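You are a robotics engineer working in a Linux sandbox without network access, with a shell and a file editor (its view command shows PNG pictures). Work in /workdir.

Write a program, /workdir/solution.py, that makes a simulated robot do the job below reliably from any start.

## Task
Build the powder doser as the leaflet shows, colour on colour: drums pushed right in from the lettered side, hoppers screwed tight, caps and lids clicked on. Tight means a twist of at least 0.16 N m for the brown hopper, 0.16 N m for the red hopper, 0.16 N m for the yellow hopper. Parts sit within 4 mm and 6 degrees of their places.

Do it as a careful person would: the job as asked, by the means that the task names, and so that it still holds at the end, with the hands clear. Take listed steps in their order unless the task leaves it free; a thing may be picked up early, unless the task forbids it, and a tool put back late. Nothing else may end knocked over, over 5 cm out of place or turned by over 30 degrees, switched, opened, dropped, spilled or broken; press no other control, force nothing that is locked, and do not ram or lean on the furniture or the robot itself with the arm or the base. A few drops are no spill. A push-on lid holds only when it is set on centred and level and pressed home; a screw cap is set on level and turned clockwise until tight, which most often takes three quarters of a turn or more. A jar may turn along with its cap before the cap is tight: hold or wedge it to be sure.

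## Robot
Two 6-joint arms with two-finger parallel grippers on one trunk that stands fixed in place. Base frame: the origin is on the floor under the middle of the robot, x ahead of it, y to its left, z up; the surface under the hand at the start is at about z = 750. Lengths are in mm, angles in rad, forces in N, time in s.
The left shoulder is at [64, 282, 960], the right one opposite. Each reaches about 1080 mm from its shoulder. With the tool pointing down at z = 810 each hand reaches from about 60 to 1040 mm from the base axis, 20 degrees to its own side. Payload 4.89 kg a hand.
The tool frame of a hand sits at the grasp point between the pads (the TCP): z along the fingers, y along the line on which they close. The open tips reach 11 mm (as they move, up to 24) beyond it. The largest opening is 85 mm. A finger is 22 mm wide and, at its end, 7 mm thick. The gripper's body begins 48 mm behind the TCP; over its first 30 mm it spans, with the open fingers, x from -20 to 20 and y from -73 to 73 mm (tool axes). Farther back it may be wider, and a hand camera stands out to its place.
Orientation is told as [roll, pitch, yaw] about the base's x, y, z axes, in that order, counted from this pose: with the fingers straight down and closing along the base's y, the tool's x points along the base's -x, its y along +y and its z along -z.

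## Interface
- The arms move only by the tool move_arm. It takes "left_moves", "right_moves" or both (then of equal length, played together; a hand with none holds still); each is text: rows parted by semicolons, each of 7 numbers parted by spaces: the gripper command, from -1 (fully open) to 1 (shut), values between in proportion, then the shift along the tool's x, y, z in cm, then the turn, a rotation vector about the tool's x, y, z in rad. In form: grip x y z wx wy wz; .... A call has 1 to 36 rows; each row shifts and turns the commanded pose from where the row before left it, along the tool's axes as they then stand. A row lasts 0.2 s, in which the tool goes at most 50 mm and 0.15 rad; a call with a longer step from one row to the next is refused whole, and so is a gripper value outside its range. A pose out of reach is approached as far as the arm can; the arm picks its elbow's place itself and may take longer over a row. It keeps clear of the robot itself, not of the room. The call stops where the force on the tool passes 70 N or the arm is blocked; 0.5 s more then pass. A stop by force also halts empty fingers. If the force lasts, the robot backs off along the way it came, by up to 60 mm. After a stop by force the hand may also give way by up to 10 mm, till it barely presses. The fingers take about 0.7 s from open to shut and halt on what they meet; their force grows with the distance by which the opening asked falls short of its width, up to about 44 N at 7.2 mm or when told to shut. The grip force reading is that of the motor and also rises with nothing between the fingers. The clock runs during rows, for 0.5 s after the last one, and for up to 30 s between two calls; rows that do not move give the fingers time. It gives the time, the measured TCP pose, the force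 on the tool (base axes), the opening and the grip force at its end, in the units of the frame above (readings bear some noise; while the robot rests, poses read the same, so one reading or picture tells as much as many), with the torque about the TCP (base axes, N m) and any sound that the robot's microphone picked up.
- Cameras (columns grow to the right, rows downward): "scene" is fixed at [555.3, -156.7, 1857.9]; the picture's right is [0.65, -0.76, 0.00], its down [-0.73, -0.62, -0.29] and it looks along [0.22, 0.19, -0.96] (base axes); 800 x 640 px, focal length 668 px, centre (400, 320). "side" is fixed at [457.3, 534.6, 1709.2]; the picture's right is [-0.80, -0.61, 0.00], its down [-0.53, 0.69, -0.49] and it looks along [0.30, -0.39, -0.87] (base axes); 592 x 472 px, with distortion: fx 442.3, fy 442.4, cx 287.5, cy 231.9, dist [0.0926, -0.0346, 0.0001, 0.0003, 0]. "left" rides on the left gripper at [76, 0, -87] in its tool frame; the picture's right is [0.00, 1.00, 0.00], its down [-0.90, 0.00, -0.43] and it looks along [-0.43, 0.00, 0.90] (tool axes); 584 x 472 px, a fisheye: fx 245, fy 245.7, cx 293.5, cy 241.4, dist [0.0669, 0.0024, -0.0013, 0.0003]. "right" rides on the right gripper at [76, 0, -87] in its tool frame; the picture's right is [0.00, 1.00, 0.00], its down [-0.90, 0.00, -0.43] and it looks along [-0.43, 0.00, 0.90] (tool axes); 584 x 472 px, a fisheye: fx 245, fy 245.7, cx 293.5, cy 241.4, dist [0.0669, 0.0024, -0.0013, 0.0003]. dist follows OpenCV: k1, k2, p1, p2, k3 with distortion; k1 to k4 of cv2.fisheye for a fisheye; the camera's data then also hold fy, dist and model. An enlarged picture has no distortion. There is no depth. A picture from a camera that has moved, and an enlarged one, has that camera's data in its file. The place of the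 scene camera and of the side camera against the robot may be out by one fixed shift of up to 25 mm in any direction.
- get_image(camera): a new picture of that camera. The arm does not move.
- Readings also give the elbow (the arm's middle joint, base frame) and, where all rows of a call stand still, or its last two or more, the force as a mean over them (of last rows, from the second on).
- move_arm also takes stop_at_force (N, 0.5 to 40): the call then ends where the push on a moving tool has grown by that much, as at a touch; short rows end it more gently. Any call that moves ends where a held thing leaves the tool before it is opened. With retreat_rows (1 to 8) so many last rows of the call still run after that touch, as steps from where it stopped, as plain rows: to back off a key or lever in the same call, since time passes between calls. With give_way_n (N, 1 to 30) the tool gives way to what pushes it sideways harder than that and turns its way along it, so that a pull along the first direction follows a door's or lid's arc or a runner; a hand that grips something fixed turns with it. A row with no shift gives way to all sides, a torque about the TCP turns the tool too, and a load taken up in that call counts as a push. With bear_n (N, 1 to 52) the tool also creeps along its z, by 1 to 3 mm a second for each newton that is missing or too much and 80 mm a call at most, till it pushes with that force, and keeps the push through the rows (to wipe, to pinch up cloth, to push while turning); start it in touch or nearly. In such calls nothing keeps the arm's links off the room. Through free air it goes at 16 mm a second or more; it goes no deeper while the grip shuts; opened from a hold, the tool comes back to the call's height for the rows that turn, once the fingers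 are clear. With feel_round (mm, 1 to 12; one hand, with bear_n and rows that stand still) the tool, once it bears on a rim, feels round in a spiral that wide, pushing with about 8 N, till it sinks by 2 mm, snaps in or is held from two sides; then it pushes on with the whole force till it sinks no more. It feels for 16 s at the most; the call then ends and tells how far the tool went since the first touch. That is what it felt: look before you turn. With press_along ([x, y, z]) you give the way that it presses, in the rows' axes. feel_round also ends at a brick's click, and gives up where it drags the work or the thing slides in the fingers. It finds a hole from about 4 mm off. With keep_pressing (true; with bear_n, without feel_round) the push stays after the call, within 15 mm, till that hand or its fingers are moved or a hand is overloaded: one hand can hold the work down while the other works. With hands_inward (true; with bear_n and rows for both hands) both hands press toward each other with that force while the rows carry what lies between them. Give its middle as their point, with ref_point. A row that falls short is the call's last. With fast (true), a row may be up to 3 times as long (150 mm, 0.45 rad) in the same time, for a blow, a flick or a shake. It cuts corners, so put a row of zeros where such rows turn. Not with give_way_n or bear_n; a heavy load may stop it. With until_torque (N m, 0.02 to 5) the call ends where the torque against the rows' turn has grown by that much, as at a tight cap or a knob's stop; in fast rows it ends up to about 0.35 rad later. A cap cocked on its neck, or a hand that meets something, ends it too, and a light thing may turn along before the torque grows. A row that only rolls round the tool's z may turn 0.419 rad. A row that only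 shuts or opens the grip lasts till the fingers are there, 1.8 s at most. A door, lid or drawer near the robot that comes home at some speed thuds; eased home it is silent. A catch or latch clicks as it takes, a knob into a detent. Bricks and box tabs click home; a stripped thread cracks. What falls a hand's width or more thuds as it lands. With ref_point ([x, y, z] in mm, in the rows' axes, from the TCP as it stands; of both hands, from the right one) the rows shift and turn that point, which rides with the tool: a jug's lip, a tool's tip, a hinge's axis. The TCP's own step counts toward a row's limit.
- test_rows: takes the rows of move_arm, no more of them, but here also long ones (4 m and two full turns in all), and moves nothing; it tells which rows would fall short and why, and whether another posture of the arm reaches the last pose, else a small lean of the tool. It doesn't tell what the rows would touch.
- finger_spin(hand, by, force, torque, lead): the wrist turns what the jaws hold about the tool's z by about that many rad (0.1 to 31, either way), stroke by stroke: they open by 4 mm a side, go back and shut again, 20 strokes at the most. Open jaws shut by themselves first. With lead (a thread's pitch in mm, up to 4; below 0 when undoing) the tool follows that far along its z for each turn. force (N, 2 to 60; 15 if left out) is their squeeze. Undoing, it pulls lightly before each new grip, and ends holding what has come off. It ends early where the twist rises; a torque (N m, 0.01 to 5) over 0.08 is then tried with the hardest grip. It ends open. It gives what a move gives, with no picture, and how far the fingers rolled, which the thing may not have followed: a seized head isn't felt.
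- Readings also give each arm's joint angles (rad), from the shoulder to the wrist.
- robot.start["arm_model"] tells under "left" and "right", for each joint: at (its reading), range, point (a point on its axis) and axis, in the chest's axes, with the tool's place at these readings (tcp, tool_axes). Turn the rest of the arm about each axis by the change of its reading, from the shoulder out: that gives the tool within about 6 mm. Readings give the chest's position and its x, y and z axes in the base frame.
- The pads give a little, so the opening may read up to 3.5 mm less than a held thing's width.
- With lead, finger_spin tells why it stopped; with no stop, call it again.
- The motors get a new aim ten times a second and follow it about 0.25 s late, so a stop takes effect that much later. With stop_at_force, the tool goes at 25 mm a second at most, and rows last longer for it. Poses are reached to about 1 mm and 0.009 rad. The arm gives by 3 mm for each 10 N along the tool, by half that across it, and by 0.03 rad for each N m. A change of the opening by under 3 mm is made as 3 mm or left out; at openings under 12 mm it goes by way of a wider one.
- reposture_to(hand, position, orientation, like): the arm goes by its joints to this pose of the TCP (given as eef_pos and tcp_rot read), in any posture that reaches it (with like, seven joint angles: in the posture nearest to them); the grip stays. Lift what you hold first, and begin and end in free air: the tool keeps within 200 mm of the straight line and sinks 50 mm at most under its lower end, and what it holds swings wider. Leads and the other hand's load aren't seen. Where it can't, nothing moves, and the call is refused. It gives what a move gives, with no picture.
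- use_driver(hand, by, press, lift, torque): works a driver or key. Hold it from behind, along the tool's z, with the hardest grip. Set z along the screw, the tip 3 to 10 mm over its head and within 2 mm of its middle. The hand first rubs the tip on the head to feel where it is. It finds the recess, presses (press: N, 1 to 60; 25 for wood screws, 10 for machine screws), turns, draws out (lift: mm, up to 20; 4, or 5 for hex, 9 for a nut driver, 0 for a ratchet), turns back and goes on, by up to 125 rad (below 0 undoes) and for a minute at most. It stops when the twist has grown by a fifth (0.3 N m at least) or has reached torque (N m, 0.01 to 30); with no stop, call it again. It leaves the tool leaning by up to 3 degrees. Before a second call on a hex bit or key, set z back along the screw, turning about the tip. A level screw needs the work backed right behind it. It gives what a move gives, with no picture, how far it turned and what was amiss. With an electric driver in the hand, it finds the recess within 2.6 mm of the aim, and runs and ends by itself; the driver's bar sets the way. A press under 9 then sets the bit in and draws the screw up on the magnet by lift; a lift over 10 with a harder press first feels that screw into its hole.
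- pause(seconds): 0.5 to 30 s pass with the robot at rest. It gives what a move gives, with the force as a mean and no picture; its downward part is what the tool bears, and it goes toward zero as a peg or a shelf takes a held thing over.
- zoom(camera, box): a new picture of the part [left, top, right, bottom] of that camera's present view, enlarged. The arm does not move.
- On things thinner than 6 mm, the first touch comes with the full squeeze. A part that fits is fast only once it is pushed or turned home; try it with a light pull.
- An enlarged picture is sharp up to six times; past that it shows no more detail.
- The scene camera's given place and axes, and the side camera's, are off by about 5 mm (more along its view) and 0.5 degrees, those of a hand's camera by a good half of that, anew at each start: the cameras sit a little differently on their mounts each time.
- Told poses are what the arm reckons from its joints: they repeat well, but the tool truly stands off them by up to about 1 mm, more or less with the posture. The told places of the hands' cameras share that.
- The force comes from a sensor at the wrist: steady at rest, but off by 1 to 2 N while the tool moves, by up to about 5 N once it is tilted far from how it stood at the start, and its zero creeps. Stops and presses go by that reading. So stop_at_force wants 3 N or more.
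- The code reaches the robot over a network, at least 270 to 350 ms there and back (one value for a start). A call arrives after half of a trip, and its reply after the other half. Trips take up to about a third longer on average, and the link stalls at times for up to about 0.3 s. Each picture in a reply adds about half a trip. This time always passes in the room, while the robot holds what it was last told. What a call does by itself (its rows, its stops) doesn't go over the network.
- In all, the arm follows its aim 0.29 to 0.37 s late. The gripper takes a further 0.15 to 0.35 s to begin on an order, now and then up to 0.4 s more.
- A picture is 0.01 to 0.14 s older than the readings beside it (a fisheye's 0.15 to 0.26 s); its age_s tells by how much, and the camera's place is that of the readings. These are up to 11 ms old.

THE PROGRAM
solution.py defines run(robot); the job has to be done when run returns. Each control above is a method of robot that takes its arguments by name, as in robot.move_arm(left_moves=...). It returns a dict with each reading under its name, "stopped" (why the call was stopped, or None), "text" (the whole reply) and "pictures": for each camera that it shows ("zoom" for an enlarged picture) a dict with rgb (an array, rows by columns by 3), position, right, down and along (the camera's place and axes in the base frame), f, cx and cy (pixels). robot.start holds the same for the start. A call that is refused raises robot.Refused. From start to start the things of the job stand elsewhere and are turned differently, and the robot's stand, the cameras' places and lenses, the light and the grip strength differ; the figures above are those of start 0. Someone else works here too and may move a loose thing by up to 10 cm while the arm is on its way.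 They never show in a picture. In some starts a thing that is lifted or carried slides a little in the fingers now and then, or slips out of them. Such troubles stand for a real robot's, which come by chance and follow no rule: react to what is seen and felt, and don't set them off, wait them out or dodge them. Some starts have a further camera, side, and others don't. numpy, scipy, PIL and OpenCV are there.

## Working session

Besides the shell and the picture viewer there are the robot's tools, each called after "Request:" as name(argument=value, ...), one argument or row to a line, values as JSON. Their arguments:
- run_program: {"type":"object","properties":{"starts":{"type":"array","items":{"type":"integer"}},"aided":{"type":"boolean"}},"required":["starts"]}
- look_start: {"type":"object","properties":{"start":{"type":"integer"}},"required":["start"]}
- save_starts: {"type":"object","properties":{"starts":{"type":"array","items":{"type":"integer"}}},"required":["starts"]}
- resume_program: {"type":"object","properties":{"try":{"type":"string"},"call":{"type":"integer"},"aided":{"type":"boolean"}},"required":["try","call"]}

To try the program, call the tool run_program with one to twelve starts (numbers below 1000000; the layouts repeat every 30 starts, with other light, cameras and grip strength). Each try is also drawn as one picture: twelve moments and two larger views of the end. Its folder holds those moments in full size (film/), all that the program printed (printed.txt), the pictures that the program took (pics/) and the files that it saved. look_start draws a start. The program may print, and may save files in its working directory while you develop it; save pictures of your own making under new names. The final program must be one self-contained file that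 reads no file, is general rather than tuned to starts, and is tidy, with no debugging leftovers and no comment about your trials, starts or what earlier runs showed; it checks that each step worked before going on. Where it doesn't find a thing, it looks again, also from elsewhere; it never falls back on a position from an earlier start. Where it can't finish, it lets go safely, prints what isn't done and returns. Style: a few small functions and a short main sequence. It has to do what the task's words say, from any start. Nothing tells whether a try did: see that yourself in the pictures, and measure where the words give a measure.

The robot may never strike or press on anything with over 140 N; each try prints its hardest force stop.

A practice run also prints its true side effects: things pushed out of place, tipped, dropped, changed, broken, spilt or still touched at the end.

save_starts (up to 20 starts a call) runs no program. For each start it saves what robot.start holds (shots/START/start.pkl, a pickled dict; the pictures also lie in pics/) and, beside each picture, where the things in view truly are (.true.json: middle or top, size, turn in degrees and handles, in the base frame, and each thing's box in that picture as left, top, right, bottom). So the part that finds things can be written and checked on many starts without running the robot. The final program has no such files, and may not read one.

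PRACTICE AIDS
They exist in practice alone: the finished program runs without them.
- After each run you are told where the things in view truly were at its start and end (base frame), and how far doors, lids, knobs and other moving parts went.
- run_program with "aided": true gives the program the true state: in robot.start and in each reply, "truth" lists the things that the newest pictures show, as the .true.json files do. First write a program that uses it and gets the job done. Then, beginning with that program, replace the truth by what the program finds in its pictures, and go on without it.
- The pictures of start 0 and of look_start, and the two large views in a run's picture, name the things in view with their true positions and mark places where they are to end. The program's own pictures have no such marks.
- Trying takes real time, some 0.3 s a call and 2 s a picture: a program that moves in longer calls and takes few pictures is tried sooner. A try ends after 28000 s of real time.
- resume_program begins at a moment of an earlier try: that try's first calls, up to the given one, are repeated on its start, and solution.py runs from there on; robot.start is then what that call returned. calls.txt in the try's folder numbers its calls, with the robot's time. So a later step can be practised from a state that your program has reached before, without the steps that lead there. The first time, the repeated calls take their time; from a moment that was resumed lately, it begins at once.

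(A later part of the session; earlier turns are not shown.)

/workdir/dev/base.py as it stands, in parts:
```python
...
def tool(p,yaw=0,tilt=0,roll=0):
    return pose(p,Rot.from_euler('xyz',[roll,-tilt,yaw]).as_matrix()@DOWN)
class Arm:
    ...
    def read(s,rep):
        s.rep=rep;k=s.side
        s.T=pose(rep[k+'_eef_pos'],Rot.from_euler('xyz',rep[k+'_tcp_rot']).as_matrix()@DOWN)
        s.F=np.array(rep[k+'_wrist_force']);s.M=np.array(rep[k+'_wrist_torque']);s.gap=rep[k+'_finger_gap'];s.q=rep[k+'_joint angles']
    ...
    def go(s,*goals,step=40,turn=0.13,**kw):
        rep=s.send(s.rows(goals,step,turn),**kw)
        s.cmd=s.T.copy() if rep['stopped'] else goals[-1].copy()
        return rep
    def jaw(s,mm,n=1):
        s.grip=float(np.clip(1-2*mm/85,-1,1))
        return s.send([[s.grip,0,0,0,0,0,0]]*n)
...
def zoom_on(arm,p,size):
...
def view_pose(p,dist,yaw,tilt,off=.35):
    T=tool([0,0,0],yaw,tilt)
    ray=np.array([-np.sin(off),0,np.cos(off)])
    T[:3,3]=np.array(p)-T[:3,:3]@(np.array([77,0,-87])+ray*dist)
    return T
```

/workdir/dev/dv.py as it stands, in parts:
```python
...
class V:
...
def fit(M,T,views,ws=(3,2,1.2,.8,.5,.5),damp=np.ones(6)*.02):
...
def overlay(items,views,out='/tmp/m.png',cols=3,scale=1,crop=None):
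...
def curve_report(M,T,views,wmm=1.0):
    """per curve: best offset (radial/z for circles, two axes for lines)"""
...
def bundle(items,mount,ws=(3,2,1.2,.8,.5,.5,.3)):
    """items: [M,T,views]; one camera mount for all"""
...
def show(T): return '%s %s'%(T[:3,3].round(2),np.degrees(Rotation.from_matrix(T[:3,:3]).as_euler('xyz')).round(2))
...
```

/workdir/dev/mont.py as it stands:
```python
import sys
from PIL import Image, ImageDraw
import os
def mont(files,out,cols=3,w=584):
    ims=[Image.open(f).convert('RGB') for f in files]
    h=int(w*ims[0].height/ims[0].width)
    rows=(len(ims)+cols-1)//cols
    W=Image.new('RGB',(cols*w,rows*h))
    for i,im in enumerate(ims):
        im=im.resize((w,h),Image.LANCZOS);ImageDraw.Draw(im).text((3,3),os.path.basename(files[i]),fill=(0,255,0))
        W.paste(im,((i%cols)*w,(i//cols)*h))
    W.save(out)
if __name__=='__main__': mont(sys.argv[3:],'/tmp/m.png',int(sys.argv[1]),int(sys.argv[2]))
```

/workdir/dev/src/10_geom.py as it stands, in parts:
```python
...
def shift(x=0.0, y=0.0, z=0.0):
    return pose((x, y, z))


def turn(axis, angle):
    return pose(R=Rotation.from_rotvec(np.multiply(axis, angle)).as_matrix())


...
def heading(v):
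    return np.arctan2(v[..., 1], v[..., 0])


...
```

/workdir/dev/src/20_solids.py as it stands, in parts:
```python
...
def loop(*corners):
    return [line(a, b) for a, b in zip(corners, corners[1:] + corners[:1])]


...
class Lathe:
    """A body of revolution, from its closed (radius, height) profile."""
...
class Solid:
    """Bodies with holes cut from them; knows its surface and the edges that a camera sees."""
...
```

View /tmp/m.png

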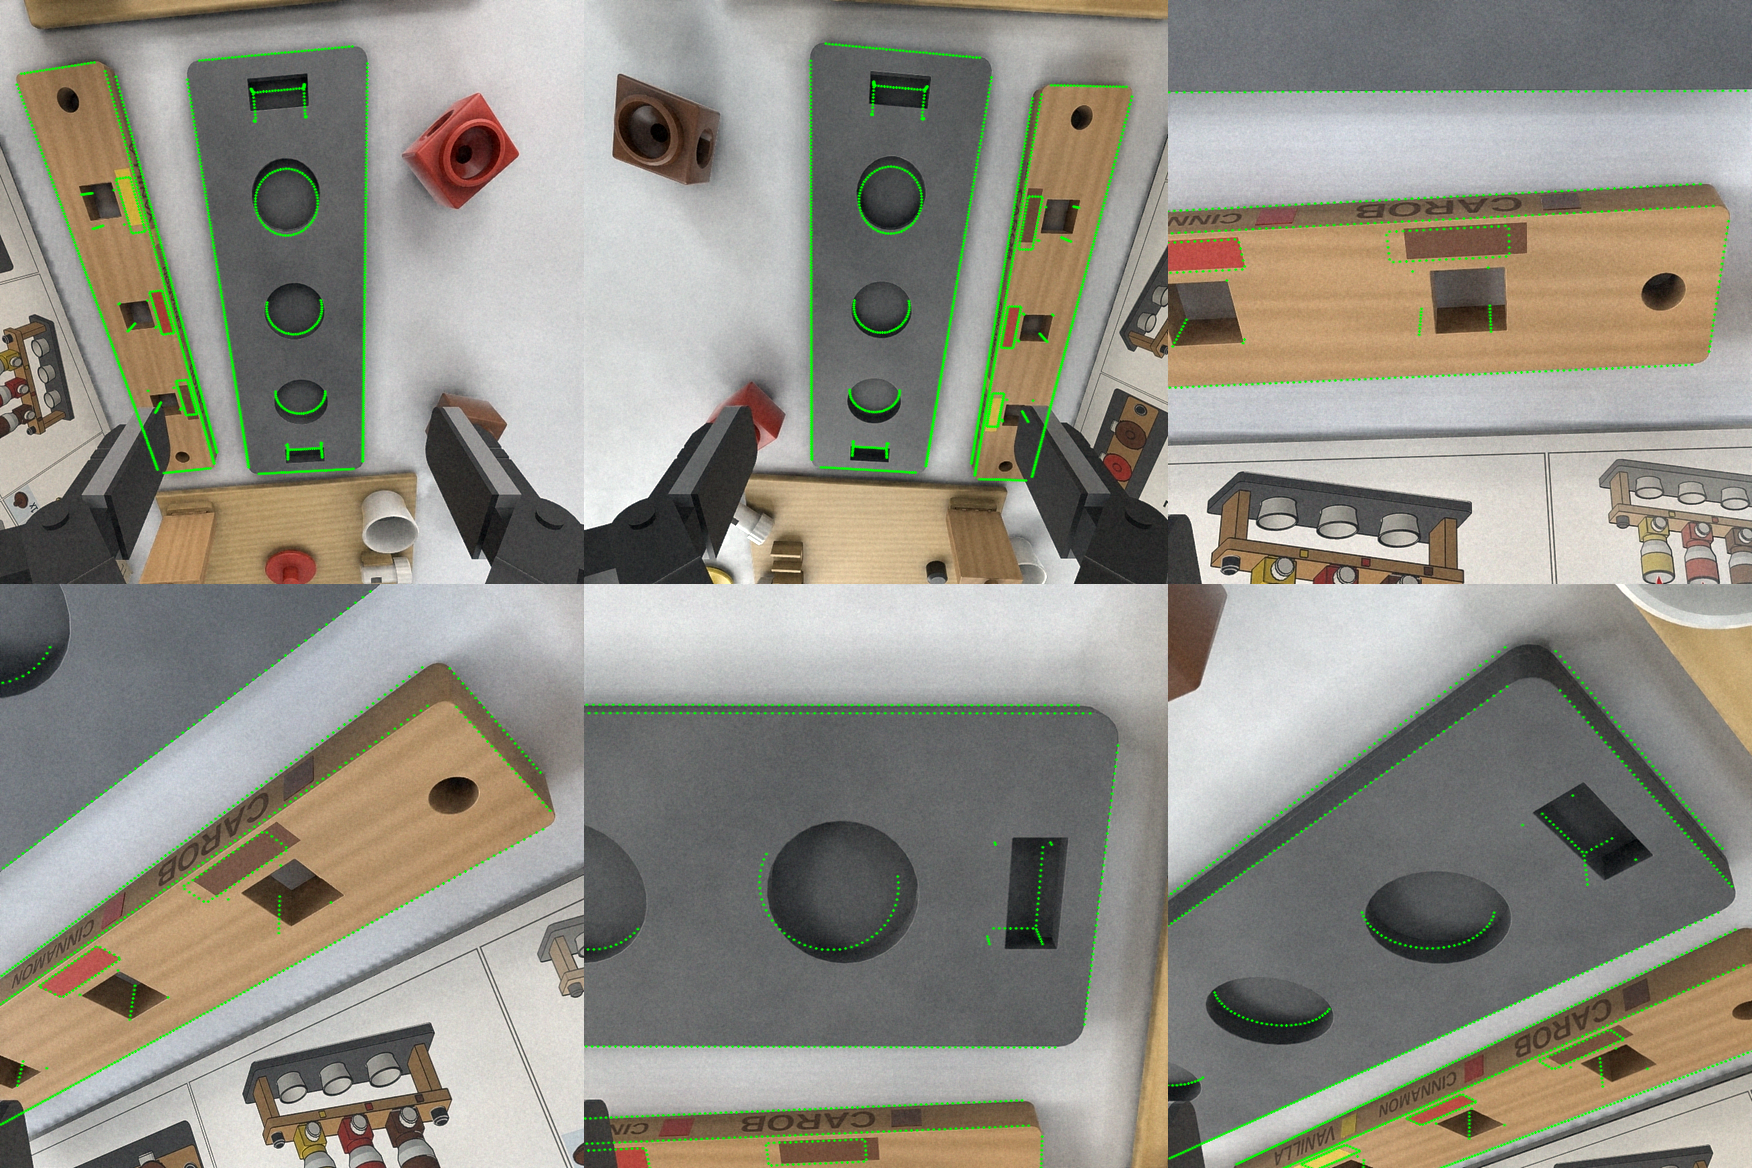

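```bash
cd /workdir; cat > dev/models0.py <<'EOF'
def plinth_model():
    return Solid([Box((110,330),(0,16),rounded=10)],[rod(22.7,(7,16),(0,y)) for y in (-85,0,85)]+[Box((36,18),(3,16),(0,y)) for y in (-145,145)])
def bridge_model():
    labels=[c for y in (-85,0,85) for c in loop((-25.5,y-18,16),(-15.5,y-18,16),(-15.5,y+18,16),(-25.5,y+18,16))]
    return Solid([Box((56,324),(0,16),rounded=5)],[Box((23.5,23.5),(0,16),(0,y)) for y in (-85,0,85)]+[rod(7,(0,16),(0,y)) for y in (-145,145)],labels)
def upright_model():
    return Solid([Box((54,16),(0,66)),Box((34,16),(-12,0)),Lathe([(0,66),(6,66),(6,92),(4,94),(0,94)])])
def cup_model():
    return Solid([Lathe([(0,0),(21,0),(22,1),(22,14),(26.5,36),(24.5,36),(20,14),(17,3),(0,3)],smooth=(3,6))])
def housing_model():
    return Solid([Box((44,44),(0,38),rounded=1.5),Box((22,22),(-10,0)),Lathe([(0,38),(16,38),(16,46.5),(14.5,48),(0,48)])],
      [Lathe([(0,48),(13,48),(13,41),(4,32),(4,20),(0,20)]),Lathe([(0,-22),(10.4,-22),(10.4,16),(0,16)],shift(z=19)@turn(Y,np.pi/2))])
def drum_model():
    F=turn(Y,np.pi/2)
    return Solid([Lathe([(0,-16),(11,-16),(13,-14),(13,0),(10,0),(10,35),(8,37),(0,37)],F)],[Box((12,10),(2,11),(22,0))],loop((16,-5,8.66),(28,-5,8.66),(28,5,8.66),(16,5,8.66))[::2])
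def hopper_model():
    return Solid([Lathe([(17,0),(20,0),(20,12),(17,12)]),Lathe([(27,42),(28,42),(28,77),(27,77)])],glass=[Lathe([(20,12),(28,32),(28,42),(26,42),(26,32),(18,12)])])
def lid_model():
    return Solid([Lathe([(0,-6),(25.5,-6),(25.5,0),(29,0),(29,3),(28,4),(9,4),(9,20),(7,22),(0,22)])])
def cap_model():
    return Solid([Lathe([(6,0),(11,0),(11,14),(8,17),(0,17),(0,13),(6,13)])])
EOF
cat > /tmp/a.py <<'EOF'
exec(open('/workdir/dev/dv.py').read());exec(open('/workdir/dev/models0.py').read())
fs=sorted(glob.glob('/workdir/runs/004_start14/pics/*zoom.png'));vs=[V(f) for f in fs]
P=plinth_model();B=bridge_model()
items=[[P,shift(695,50,750),vs[17:22]+vs[24:26]],[B,shift(819,44,750)@turn(Z,np.radians(3)),vs[18:20]+vs[21:24]]]
mount=bundle(items,np.eye(4),ws=(5,3,2,1.2,.8,.5))
pickle.dump(mount,open('/tmp/mountL.pkl','wb'))
import io,contextlib
for M,T,v in items:
    print(show(T));s=io.StringIO()
    with contextlib.redirect_stdout(s): curve_report(M,T,v,1.5)
    print(''.join(l+'\n' for l in s.getvalue().splitlines() if 'line z' not in l and ('16. ]' in l or '16.]' in l or 'circ' in l)))
overlay([i[:2] for i in items],vs[22:26],cols=2)
items=[[P,shift(695,50,750),vs[35:39]],[B,shift(819,44,750)@turn(Z,np.radians(3)),vs[36:38]]]
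mount=bundle(items,np.eye(4),ws=(5,3,2,1.2,.8,.5));print(show(items[0][1]))
pickle.dump(mount,open('/tmp/mountR.pkl','wb'))
EOF
python3 /tmp/a.py
```

```text
5 rms 0.52 mount [-3.56 -0.84 -0.58] [-0.0003  0.005   0.0017]
3 rms 0.284 mount [-2.83 -0.61 -1.23] [0.0017 0.0008 0.0025]
2 rms 0.209 mount [-2.45 -0.46 -1.34] [ 0.0026 -0.0006  0.0024]
1.2 rms 0.161 mount [-2.51 -0.56 -1.23] [ 0.0026 -0.0004  0.0023]
0.8 rms 0.155 mount [-2.52 -0.62 -1.11] [ 0.0026 -0.0004  0.0023]
0.5 rms 0.149 mount [-2.49 -0.67 -0.93] [ 0.0027 -0.0005  0.0026]
[695.01  50.93 748.75] [-0.    0.1  -0.07]
  line x at [   0. -165.   16.]            d=[-0.12 -0.35] sd=[0.03 0.06] n=315 st=0.65
  line x at [  0. 165.  16.]               d=[-0.28  0.36] sd=[0.01 0.03] n=315 st=0.79
  line y at [-55.   0.  16.]               d=[-0.02 -0.01] sd=[0.01 0.02] n=1085 st=0.79
  line y at [55.  0. 16.]                  d=[-0.   -0.11] sd=[0.01 0.02] n=1085 st=0.88
  circ r=22.7 at [  0. -85.   7.]          d=[ 1.32 -1.52] sd=[0.02 0.08] n=294 st=0.52
  circ r=22.7 at [  0. -85.  16.]          d=[ 0.67 -0.12] sd=[0.01 0.03] n=504 st=0.75
  circ r=22.7 at [-0. -0.  7.]             d=[ 0.98 -0.92] sd=[0.03 0.06] n=279 st=0.58
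  circ r=22.7 at [-0. -0. 16.]             d=[ 0.66 -0.1 ] sd=[0.01 0.02] n=504 st=0.89
  circ r=22.7 at [ 0. 85.  7.]             d=[ 1.14 -1.11] sd=[0.02 0.05] n=302 st=0.75
  circ r=22.7 at [ 0. 85. 16.]             d=[ 0.67 -0.15] sd=[0.01 0.02] n=504 st=0.98
  line x at [   0. -154.   16.]            d=[ 0.15 -0.43] sd=[0.04 0.08] n=126 st=0.71
  line x at [   0. -136.   16.]            d=[-0.92 -0.38] sd=[0.04 0.09] n=126 st=0.71
  line y at [ -18. -145.   16.]            d=[-0.47 -0.12] sd=[0.03 0.07] n=63 st=0.71
  line y at [  18. -145.   16.]            d=[ 0.33 -0.2 ] sd=[0.03 0.08] n=63 st=0.71
  line x at [  0. 136.  16.]               d=[0.42 0.2 ] sd=[0.02 0.04] n=126 st=0.99
  line x at [  0. 154.  16.]               d=[-0.73 -0.08] sd=[0.02 0.04] n=126 st=0.97
  line y at [-18. 145.  16.]               d=[-0.53  0.01] sd=[0.03 0.07] n=63 st=0.96
  line y at [ 18. 145.  16.]               d=[ 0.27 -0.07] sd=[0.04 0.06] n=63 st=0.98

[819.17  44.81 748.75] [-0.04 -0.27  2.91]
  line x at [   0. -162.   16.]            d=[-0.06  0.09] sd=[0.04 0.1 ] n=115 st=0.40
  line x at [  0. 162.  16.]               d=[ 0.11 -0.17] sd=[0.02 0.04] n=115 st=0.88
  line y at [-28.   0.  16.]               d=[-0.08  0.34] sd=[0.02 0.04] n=785 st=0.77
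  line y at [28.  0. 16.]                  d=[0.01 0.01] sd=[0.02 0.03] n=785 st=0.70
  line x at [  0.  -96.8  16. ]            d=[0.16 0.02] sd=[0.04 0.11] n=60 st=0.58
  line x at [  0.  -73.2  16. ]            d=[-0.65 -0.32] sd=[0.03 0.07] n=60 st=0.74
  line y at [-11.8 -85.   16. ]            d=[ 0.58 -0.45] sd=[0.05 0.16] n=60 st=0.59
  line y at [ 11.8 -85.   16. ]            d=[-0.16 -0.22] sd=[0.05 0.13] n=60 st=0.65
  line x at [  0.  -11.8  16. ]            d=[ 0.25 -0.29] sd=[0.03 0.06] n=60 st=0.81
  line x at [ 0.  11.8 16. ]               d=[-0.43 -0.41] sd=[0.03 0.06] n=60 st=0.98
  line y at [-11.8   0.   16. ]            d=[ 0.47 -0.1 ] sd=[0.05 0.12] n=60 st=0.94
  line y at [11.8  0.  16. ]               d=[-0.14 -0.33] sd=[0.06 0.11] n=60 st=0.98
  line x at [ 0.  73.2 16. ]               d=[ 0.39 -0.25] sd=[0.03 0.06] n=60 st=0.99
  line x at [ 0.  96.8 16. ]               d=[-0.32 -0.39] sd=[0.03 0.06] n=60 st=0.93
  line y at [-11.8  85.   16. ]            d=[ 0.55 -0.28] sd=[0.06 0.13] n=60 st=0.99
  line y at [11.8 85.  16. ]               d=[-0.04 -0.45] sd=[0.06 0.12] n=60 st=0.94
  circ r=7.0 at [  -0. -145.    0.]        d=[-0.2   0.72] sd=[0.18 0.44] n=16 st=0.47
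  circ r=7.0 at [  -0. -145.   16.]        d=[-0.53  0.1 ] sd=[0.02 0.06] n=110 st=0.46
  circ r=7.0 at [  0. 145.   0.]           d=[-0.44  0.97] sd=[0.2  0.44] n=18 st=0.75
  circ r=7.0 at [  0. 145.  16.]           d=[-0.49 -0.  ] sd=[0.02 0.04] n=110 st=0.99
  line x at [ -20.5 -103.    16. ]         d=[-0.22 -0.09] sd=[0.06 0.19] n=25 st=0.52
  line y at [-15.5 -85.   16. ]            d=[-0.19 -0.15] sd=[0.04 0.14] n=90 st=0.55
  line x at [-20.5 -67.   16. ]            d=[-0.1  -0.09] sd=[0.05 0.18] n=25 st=0.52
  line y at [-25.5 -85.   16. ]            d=[-0.33 -0.47] sd=[0.04 0.15] n=90 st=0.52
  line x at [-20.5 -18.   16. ]            d=[-0.06  0.08] sd=[0.05 0.09] n=25 st=0.76
  line y at [-15.5   0.   16. ]            d=[-0.35  0.27] sd=[0.04 0.1 ] n=90 st=0.89
  line x at [-20.5  18.   16. ]            d=[ 0.03 -0.11] sd=[0.04 0.09] n=25 st=0.95
  line y at [-25.5   0.   16. ]            d=[-0.28  0.25] sd=[0.04 0.1 ] n=90 st=0.88
  line x at [-20.5  67.   16. ]            d=[0.12 0.05] sd=[0.04 0.09] n=25 st=0.97
  line y at [-15.5  85.   16. ]            d=[-0.28  0.1 ] sd=[0.05 0.1 ] n=90 st=0.98
  line x at [-20.5 103.   16. ]            d=[0.21 0.01] sd=[0.04 0.09] n=25 st=0.97
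  line y at [-25.5  85.   16. ]            d=[-0.29  0.11] sd=[0.04 0.1 ] n=90 st=0.98

5 rms 0.401 mount [ 0.26  2.1  -1.56] [ 0.0062 -0.0015  0.0026]
3 rms 0.273 mount [ 0.07  2.3  -1.31] [ 0.0076 -0.0005 -0.0005]
2 rms 0.23 mount [-0.03  2.3  -1.27] [ 0.0077 -0.0001 -0.0012]
1.2 rms 0.176 mount [-0.02  2.36 -1.31] [ 0.0078 -0.0001 -0.0009]
0.8 rms 0.176 mount [-0.01  2.37 -1.32] [ 0.0079 -0.0002 -0.0008]
0.5 rms 0.175 mount [-0.02  2.38 -1.33] [ 0.0079 -0.0001 -0.0008]
[695.08  50.78 749.19] [-0.11  0.05  0.24]
```

View /tmp/m.png

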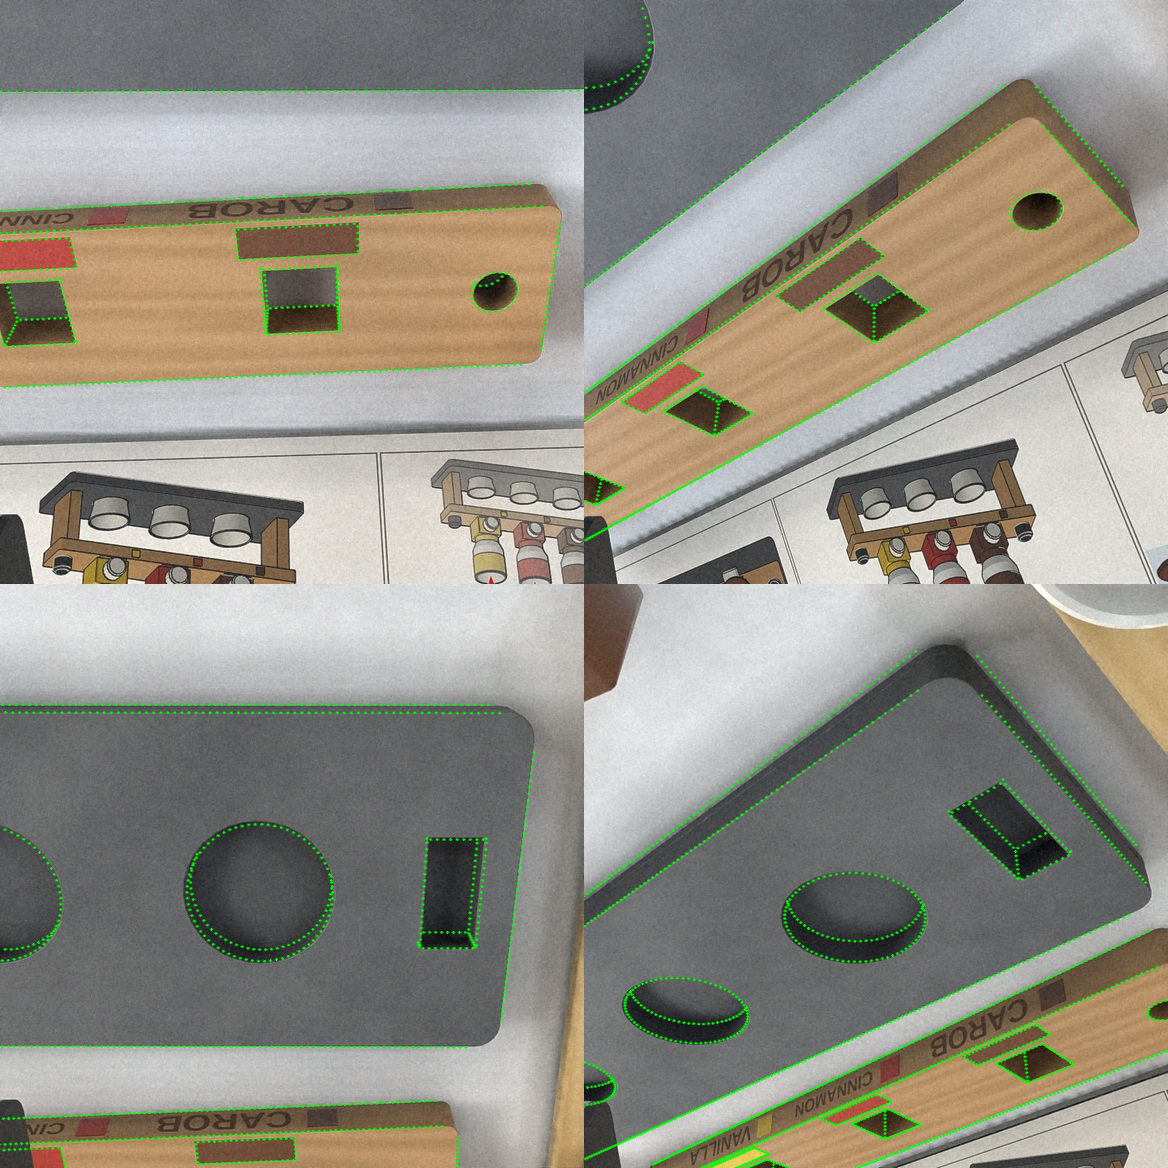

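```bash
cd /workdir; cat > /tmp/b.py <<'EOF'
exec(open('/workdir/dev/dv.py').read());exec(open('/workdir/dev/models0.py').read())
mL=pickle.load(open('/tmp/mountL.pkl','rb'));mR=pickle.load(open('/tmp/mountR.pkl','rb'))
fs=sorted(glob.glob('/workdir/runs/004_start14/pics/*zoom.png'));vs=[V(f,mL if i<29 else mR) for i,f in enumerate(fs)]
d=np.radians
cases={'housing':(housing_model,shift(557,161,759)@turn(Z,d(74+90)),vs[0:4]),
'cup':(cup_model,shift(525,268,749),vs[4:7]),
'drum':(drum_model,shift(605.5,357.5,775)@turn(Z,d(2)),vs[7:11]),
'lid':(lid_model,shift(730,355,765),vs[11:14]),
'upright':(upright_model,shift(818,269,771)@turn(Z,d(2)),vs[14:17]),
'hopper':(hopper_model,shift(871,460,781)@turn(Z,d(-20))@turn(Y,d(96))@shift(z=-39),vs[26:29]),
'cap':(cap_model,shift(782,-262.5,759),vs[29:31])}
name=sys.argv[1];f,T,v=cases[name];M=f()
T=fit(M,T,v,ws=(6,5,4,3,2,1.2,.8,.5,.4));print(name,show(T))
pickle.dump(T,open(f'/tmp/T_{name}.pkl','wb'))
if len(sys.argv)>2: curve_report(M,T,v,1.0)
overlay([(M,T)],v,out=f'/tmp/o_{name}.png',cols=4,crop=.1)
EOF
for n in housing cup drum lid upright hopper cap; do python3 /tmp/b.py $n; done; python3 -c "
import cv2,numpy as np
cv2.imwrite('/tmp/m.png',np.vstack([cv2.imread(f'/tmp/o_{n}.png') for n in 'housing drum lid'.split()]))
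cv2.imwrite('/tmp/m1.png',np.vstack([cv2.imread(f'/tmp/o_{n}.png')[:,:1404] for n in 'cup upright hopper'.split()]))"
```

```text
housing [557.28 161.64 759.5 ] [ -2.2    0.2  164.58]
cup [525.52 267.86 749.24] [ 0.76 -1.26  0.01]
drum [605.2  357.86 775.2 ] [-0.4  -0.25  1.27]
lid [719.81 358.25 766.09] [0.5  2.97 0.23]
upright [817.79 270.06 770.56] [0.46 0.08 2.2 ]
hopper [832.37 468.99 784.93] [174.87  83.63 160.48]
cap [ 781.03 -262.52  760.52] [ 0.17 -1.18 -0.05]
```

View /tmp/m.png

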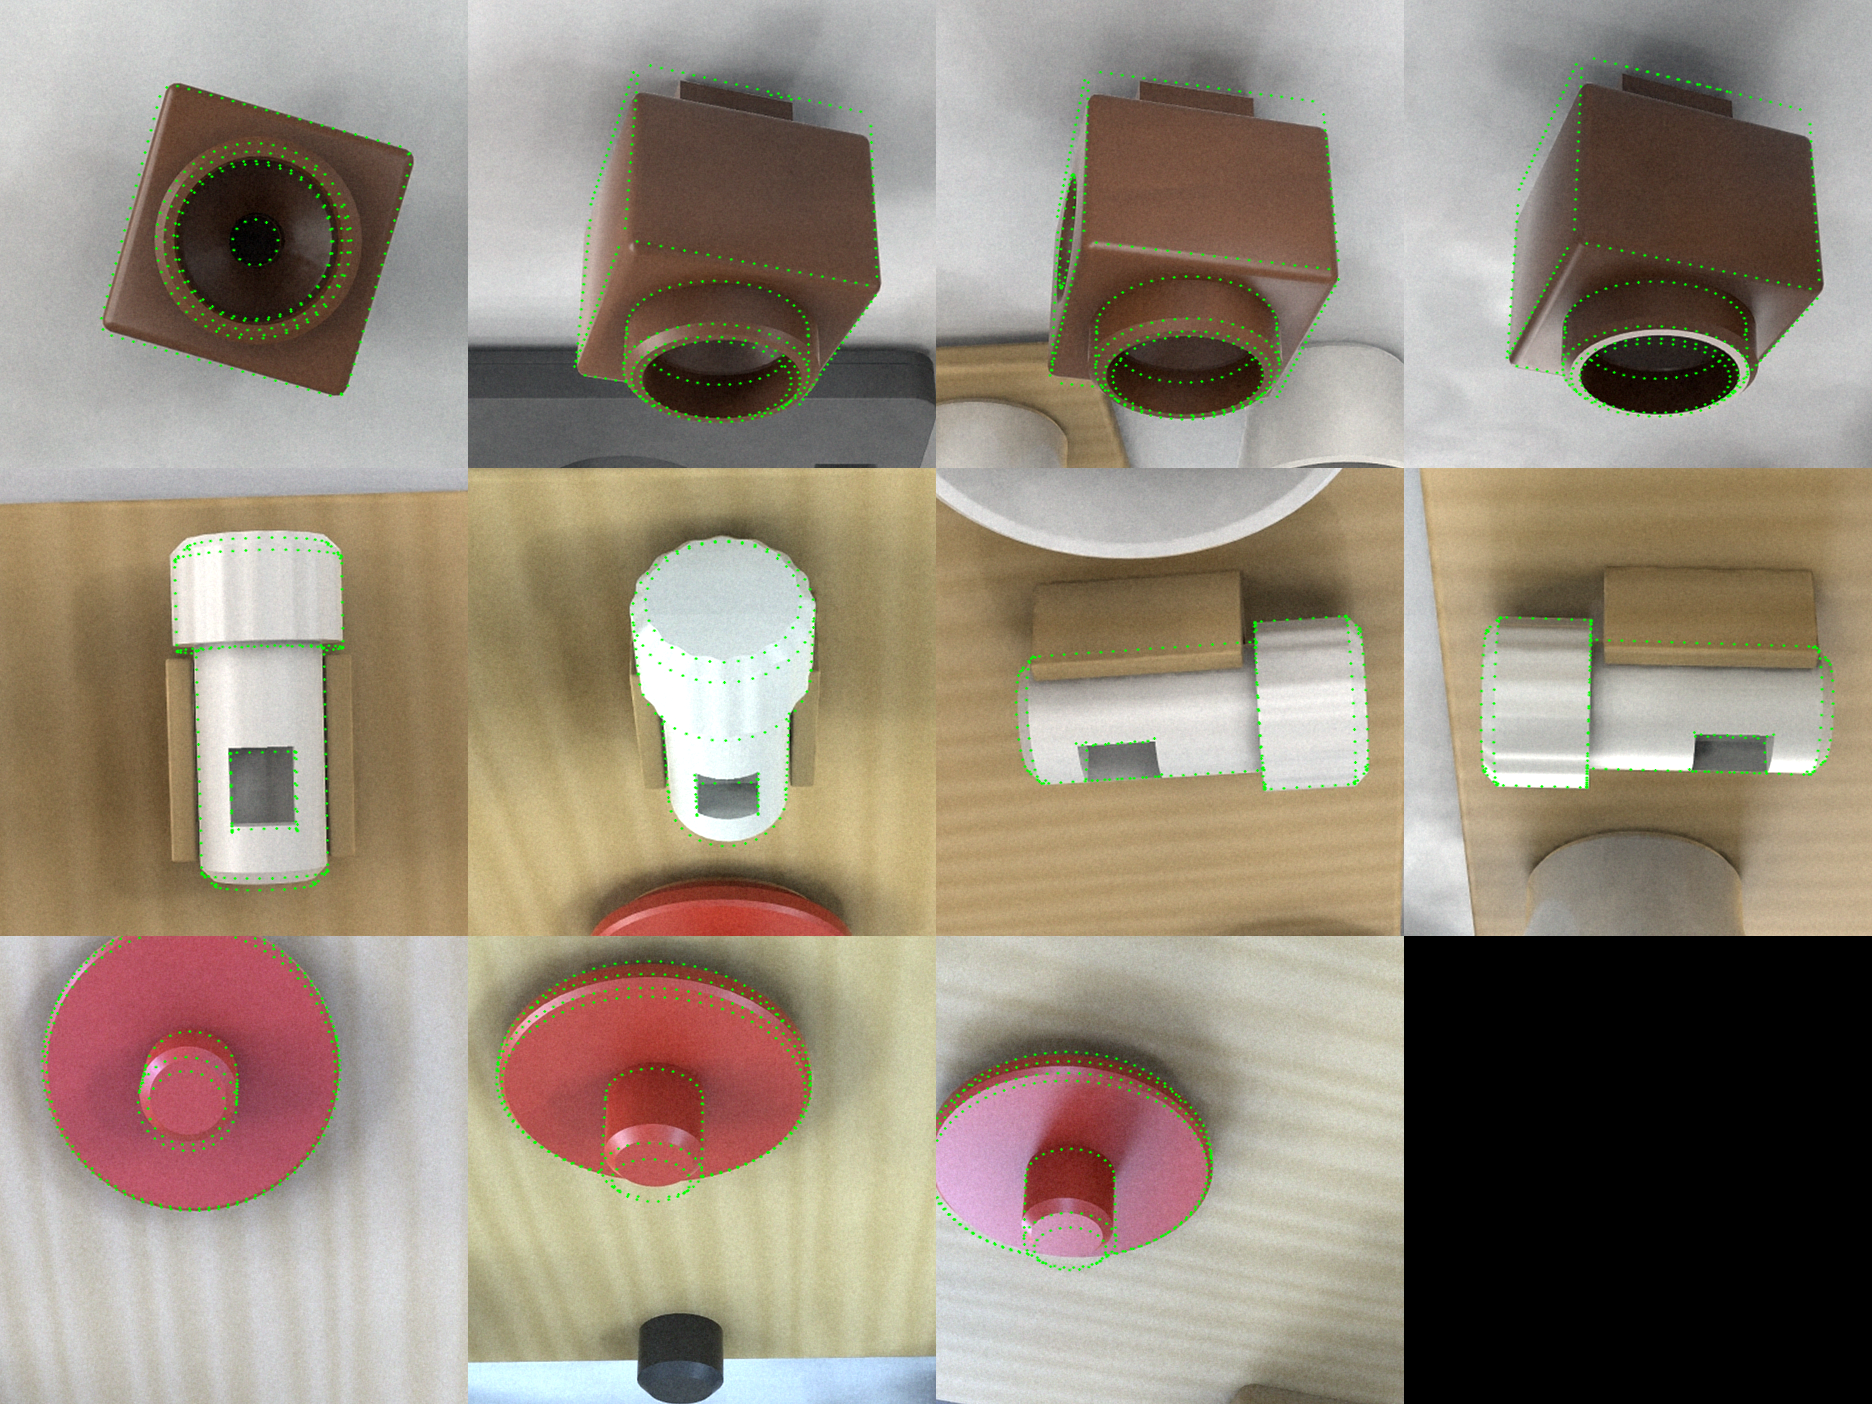

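View /tmp/m1.png

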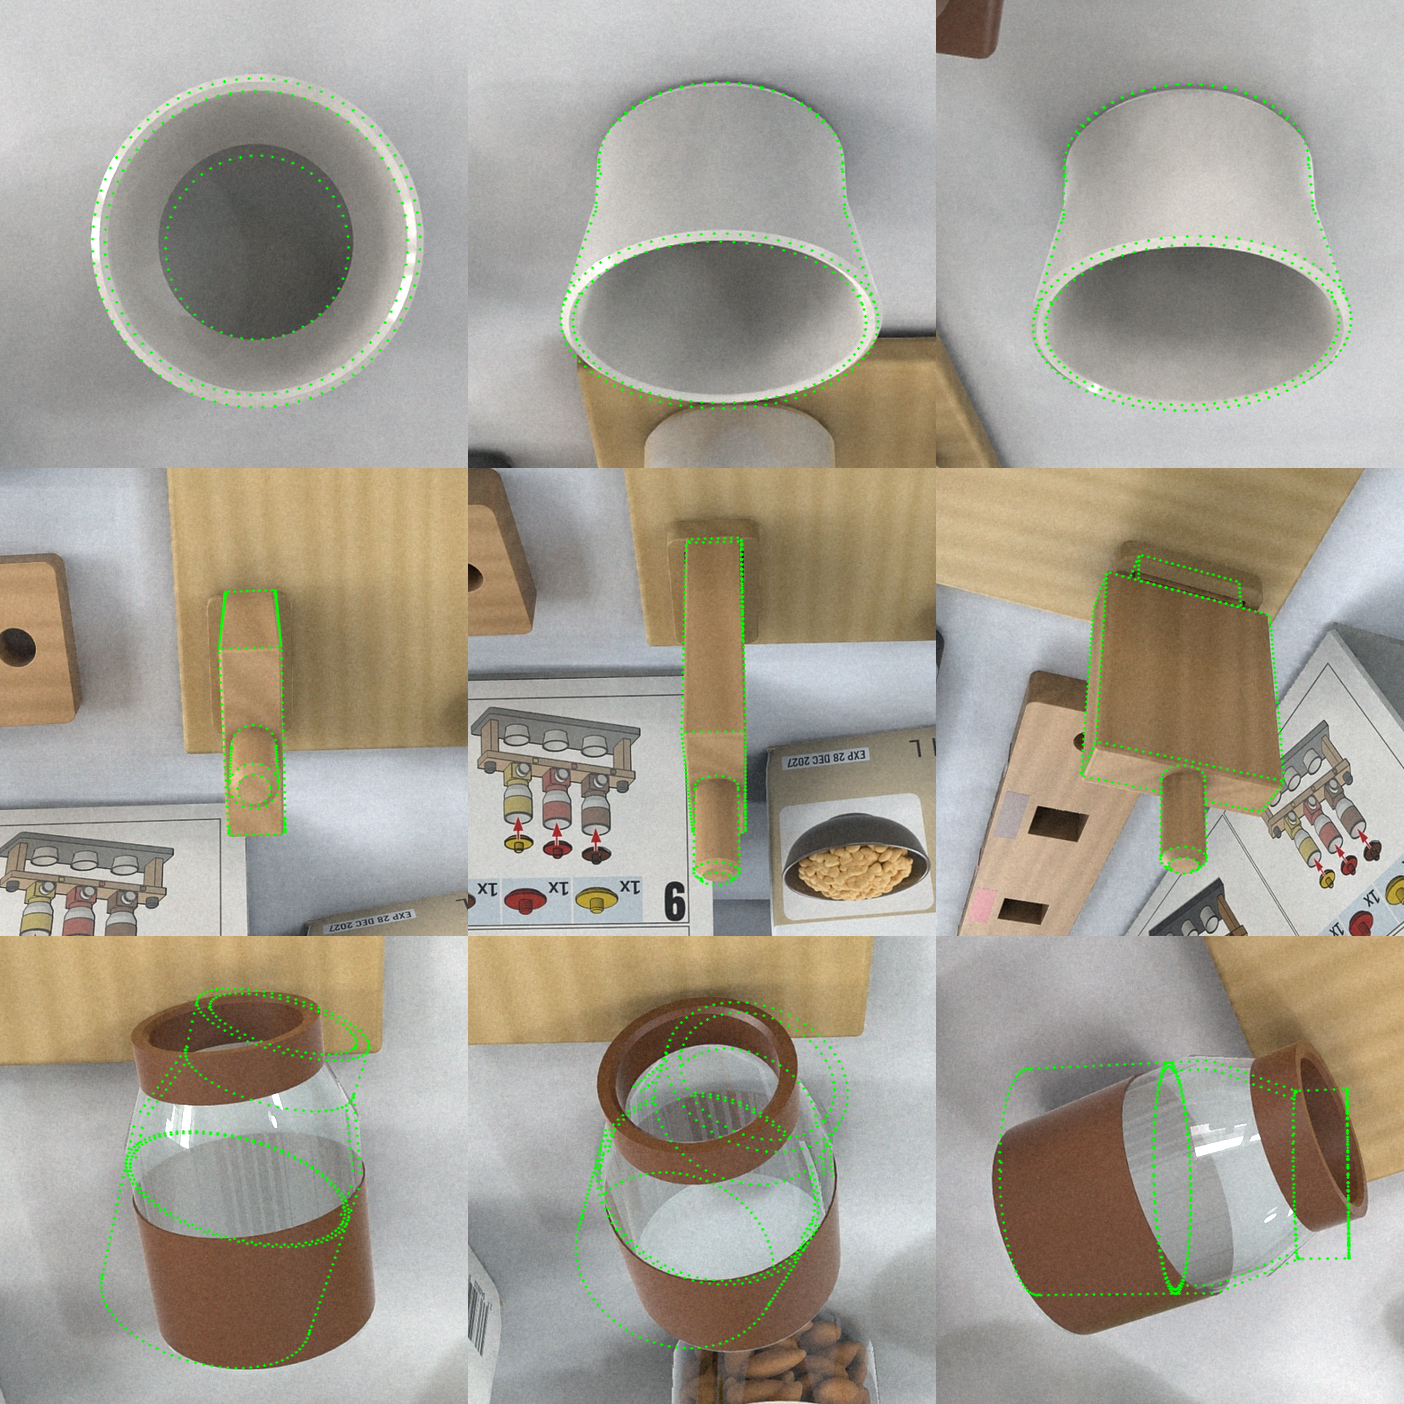

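```bash
cd /workdir
cat dev/base.py - > solution.py <<'EOF'
def tip(g): return np.sqrt(57.5**2-(g/2-5.5)**2)-33
def run(robot):
    L=Arm(robot,'left');R=Arm(robot,'right')
    S=np.array([560,60,1000.])
    def shot(p,size,yaw=.9,tilt=1.22,dist=230):
        R.go(view_pose(p,dist,yaw,tilt));R.go(R.cmd);zoom_on(R,p,size)
    R.go(tool([480,-250,1050]))
    L.go(tool(S+[0,0,0],yaw=0))
    for g in (85,40,0):
        L.jaw(g);robot.zoom(camera='left',box=[150,200,450,440])
    L.jaw(85)
    L.go(tool(S,yaw=.9));shot(S+[0,0,60],110,dist=330)
    L.jaw(30);zoom_on(R,S+[0,0,60],110);zoom_on(R,S+[0,0,0],45)
    L.go(tool(S,yaw=.9-1.57));zoom_on(R,S+[0,0,80],130)
    def show(p,yaw,g0,w,zbot,size,below):
        L.go(tool([p[0],p[1],1000],yaw));L.jaw(g0)
        G=tool([p[0],p[1],p[2]+tip(w)],yaw);L.go(G,step=25);L.jaw(0,2)
        L.go(tool([p[0],p[1],1000],yaw),step=25)
        c=S-[0,0,tip(w)+below]
        L.go(tool(S,yaw=.9));shot(c,size);L.go(tool(S,yaw=.9-1.57));zoom_on(R,c,size)
        T=tool([0,0,0],yaw=.9,tilt=-.8);T[:3,3]=c-T[:3,2]*(tip(w)+below);L.go(T);L.go(T);zoom_on(R,c,size)
        R.go(tool([480,-250,1050]))
        L.go(tool([p[0],p[1],1000],yaw));L.go(G,step=25);L.jaw(g0);L.go(tool([p[0],p[1],1000],yaw))
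    R.go(tool([480,-250,1050]))
    d=np.radians
    show([557.3,161,782],d(-16),62,44,750,42,4)
    show([525.5,267.8,772],0,70,52,750,40,3)
    show([833,360.5,768],0,45,22,760,22,0)
    show([719.8,358.3,774],0,45,18,760,40,2)
    show([818,269,820],d(2),40,16,760,68,10)
EOF
```

```text
(no output)
```

Request:
run_program(
  starts=[14],
  aided=true,
)

```text
start 14: the program ran to its end; ended at 234 s after 114 calls; force stops 0; side effects: none; picture: runs/005_start14/film.png
truly, at the start (base frame, mm): doser plinth middle [695.0, 50.0, 758.0], turned -90.0 degrees; doser bridge middle [819.0, 44.0, 758.0], turned -87.0 degrees; beech upright middle [818.0, 268.0, 813.0], turned -88.0 degrees; beech upright middle [805.0, -165.0, 813.0], turned -90.0 degrees; portion cup middle [618.0, 272.0, 778.0], turned -88.0 degrees; brown valve housing middle [557.0, 160.0, 779.0], turned 74.0 degrees; dosing drum middle [616.0, 357.0, 776.0], turned -88.0 degrees; portion cup middle [525.0, 267.0, 768.0], turned -13.0 degrees; red valve housing middle [587.0, -52.0, 779.0], turned 40.0 degrees; dosing drum middle [574.0, -186.0, 771.0], turned 61.0 degrees; portion cup middle [869.0, -239.0, 768.0], turned -56.0 degrees; yellow valve housing middle [879.0, -320.0, 779.0], turned 29.0 degrees; dosing drum middle [605.0, -295.0, 776.0], turned -90.0 degrees; black locking cap middle [833.0, 360.0, 768.0], turned 143.0 degrees; black locking cap middle [782.0, -263.0, 768.0], turned -58.0 degrees; brown hopper middle [871.0, 460.0, 782.0], turned -20.0 degrees
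truly, at the end (base frame, mm): doser plinth middle [695.0, 50.0, 758.0], turned -90.0 degrees; doser bridge middle [819.0, 44.0, 758.0], turned -87.0 degrees; beech upright middle [818.0, 268.0, 813.0], turned -88.0 degrees; beech upright middle [805.0, -165.0, 813.0], turned -90.0 degrees; portion cup middle [618.0, 272.0, 778.0], turned -88.0 degrees; brown valve housing middle [557.0, 161.0, 779.0], turned 74.0 degrees; dosing drum middle [616.0, 357.0, 776.0], turned -88.0 degrees; portion cup middle [524.0, 267.0, 768.0], turned -18.0 degrees; red valve housing middle [587.0, -52.0, 779.0], turned 40.0 degrees; dosing drum middle [574.0, -186.0, 771.0], turned 61.0 degrees; portion cup middle [869.0, -239.0, 768.0], turned -56.0 degrees; yellow valve housing middle [879.0, -320.0, 779.0], turned 29.0 degrees; dosing drum middle [605.0, -295.0, 776.0], turned -90.0 degrees; black locking cap middle [833.0, 360.0, 768.0], turned 143.0 degrees; black locking cap middle [782.0, -263.0, 768.0], turned -58.0 degrees; brown hopper middle [871.0, 460.0, 782.0], turned -20.0 degrees
5.4 0.0 None
left 6 rows {} real 1.2 t 194.7 [718.8 358.5 998.9] [0.0, 0.0, 0.004] F [ 0.6 -0.1  0.2] M [-0.01  0.06  0.  ] gap 45.4 0.0 None
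left 4 rows {} real 1.2 t 196.4 [817.6 269.  999. ] [-0.004, 0.009, 0.035] F [ 0.1 -0.1  0.3] M [-0.01  0.    0.  ] gap 45.4 0.1 None
left 1 rows {} real 1.6 t 198.0 [817.6 269.1 998.7] [-0.005, 0.007, 0.035] F [-0.1 -0.2  0.7] M [ 0.03 -0.01  0.01] gap 40.3 0.0 None
left 7 rows {} real 1.5 t 200.4 [817.8 269.2 843. ] [-0.005, 0.007, 0.035] F [ 0.4 -0.2  0.8] M [0.   0.05 0.01] gap 40.3 0.0 None
left 2 rows {} real 1.8 t 202.2 [817.7 269.3 843.2] [-0.005, 0.006, 0.035] F [0.3 0.1 0.5] M [0.01 0.02 0.02] gap 16.0 34.8 None
left 7 rows {} real 2.5 t 204.5 [817.6 269.3 998.9] [-0.005, 0.007, 0.035] F [ 0.2  0.1 -0.5] M [-0.05  0.02  0.01] gap 16.0 34.6 None
left 9 rows {} real 2.9 t 207.4 [ 559.9   59.5 1000. ] [0.002, 0.006, 0.9] F [ 0.4 -0.2  0. ] M [0.02 0.05 0.01] gap 16.0 34.8 None
right 12 rows {} real 4.0 t 210.8 [ 484.3  -34.7 1008.1] [-0.012, -1.222, 0.911] F [ 3.4 -2.6 -3.1] M [ 0.52 -0.07  0.6 ] gap 85.1 0.0 None
right 1 rows {} real 1.1 t 212.0 [ 484.4  -34.8 1008. ] [-0.007, -1.222, 0.908] F [ 2.7 -2.9 -3. ] M [ 0.52 -0.09  0.56] gap 85.1 0.0 None
zoom [202, 144, 382, 290] 732.5 297.1 373.6 target at [294. 301.]
left 13 rows {} real 4.0 t 216.0 [ 560.5   60.1 1000.1] [-0.004, 0.002, -0.663] F [ 0.5  0.  -0.2] M [-0.02  0.06  0.  ] gap 16.0 34.7 None
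zoom [202, 144, 382, 290] 732.5 297.1 373.6 target at [294. 301.]
left 14 rows {} real 4.2 t 220.3 [575.3  79.5 989.2] [-0.004, 0.81, 0.902] F [ 1.4 -1.3  1.7] M [ 0.3  -0.04 -0.19] gap 16.0 34.7 None
left 1 rows {} real 1.8 t 221.5 [575.4  79.6 989.1] [-0.003, 0.808, 0.899] F [ 1.1 -1.7  1.4] M [ 0.31 -0.05 -0.19] gap 16.0 35.2 None
zoom [202, 144, 382, 290] 732.5 297.1 373.6 target at [294. 301.]
right 12 rows {} real 3.7 t 225.5 [ 479.8 -249.2 1050.6] [-0.001, -0.002, -0.002] F [-0.1 -0.2 -0.2] M [ 0.03 -0.01  0.  ] gap 85.1 0.1 None
left 9 rows {} real 3.2 t 228.2 [818.1 270.2 999.2] [-0.002, 0.005, 0.042] F [ 0.5 -0.5 -0.3] M [ 0.04  0.05 -0.02] gap 16.0 35.2 None
left 7 rows {} real 2.8 t 230.6 [817.  269.1 843.3] [-0.002, 0.006, 0.038] F [-0.3 -0.2 -0.1] M [ 0.   -0.05  0.  ] gap 16.0 34.7 None
left 1 rows {} real 2.4 t 232.3 [817.3 269.2 843.3] [-0.004, 0.006, 0.038] F [ 0.3 -0.1  0.1] M [-0.02  0.03  0.01] gap 40.0 0.0 None
left 4 rows {} real 1.9 t 234.0 [818.  269.3 999.3] [-0.004, 0.006, 0.038] F [0.3 0.1 0. ] M [-0.02  0.03 -0.01] gap 40.0 0.0 None
```

```bash
cd /workdir; d=$(ls -d runs/* | tail -1); echo $d; grep -v "None$" $d/printed.txt | grep -v ^zoom | head; grep "^left 2 rows" $d/printed.txt | cut -c1-170; python3 dev/mont.py 5 390 $(ls $d/pics/*zoom.png | tail -n 15); cp /tmp/m.png /tmp/m1.png;  python3 dev/mont.py 2 584 $(ls $d/pics/*zoom.png | head -7| tail -4)
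```

```text
runs/005_start14
left 2 rows {} real 2.2 t 38.2 [557.3 161.5 804.3] [0.0, 0.002, -0.281] F [ 0.1 -0.4  0.3] M [0.04 0.   0.02] gap 44.2 34.4 None
left 2 rows {} real 2.4 t 79.5 [525.  267.9 793.2] [-0.002, 0.003, -0.003] F [-0.1 -0.4  0.6] M [ 0.06 -0.02  0.02] gap 53.8 35.3 None
left 2 rows {} real 2.4 t 120.6 [832.7 360.6 790.9] [-0.002, 0.004, 0.0] F [ 0.5 -0.3  0.7] M [0.02 0.05 0.02] gap 22.7 35.2 None
left 2 rows {} real 1.9 t 161.3 [719.4 357.7 797.8] [-0.002, 0.004, 0.0] F [ 0.4 -0.1  0.6] M [-0.02  0.06  0.01] gap 17.6 35.0 None
left 2 rows {} real 1.8 t 202.2 [817.7 269.3 843.2] [-0.005, 0.006, 0.035] F [0.3 0.1 0.5] M [0.01 0.02 0.02] gap 16.0 34.8 None
```

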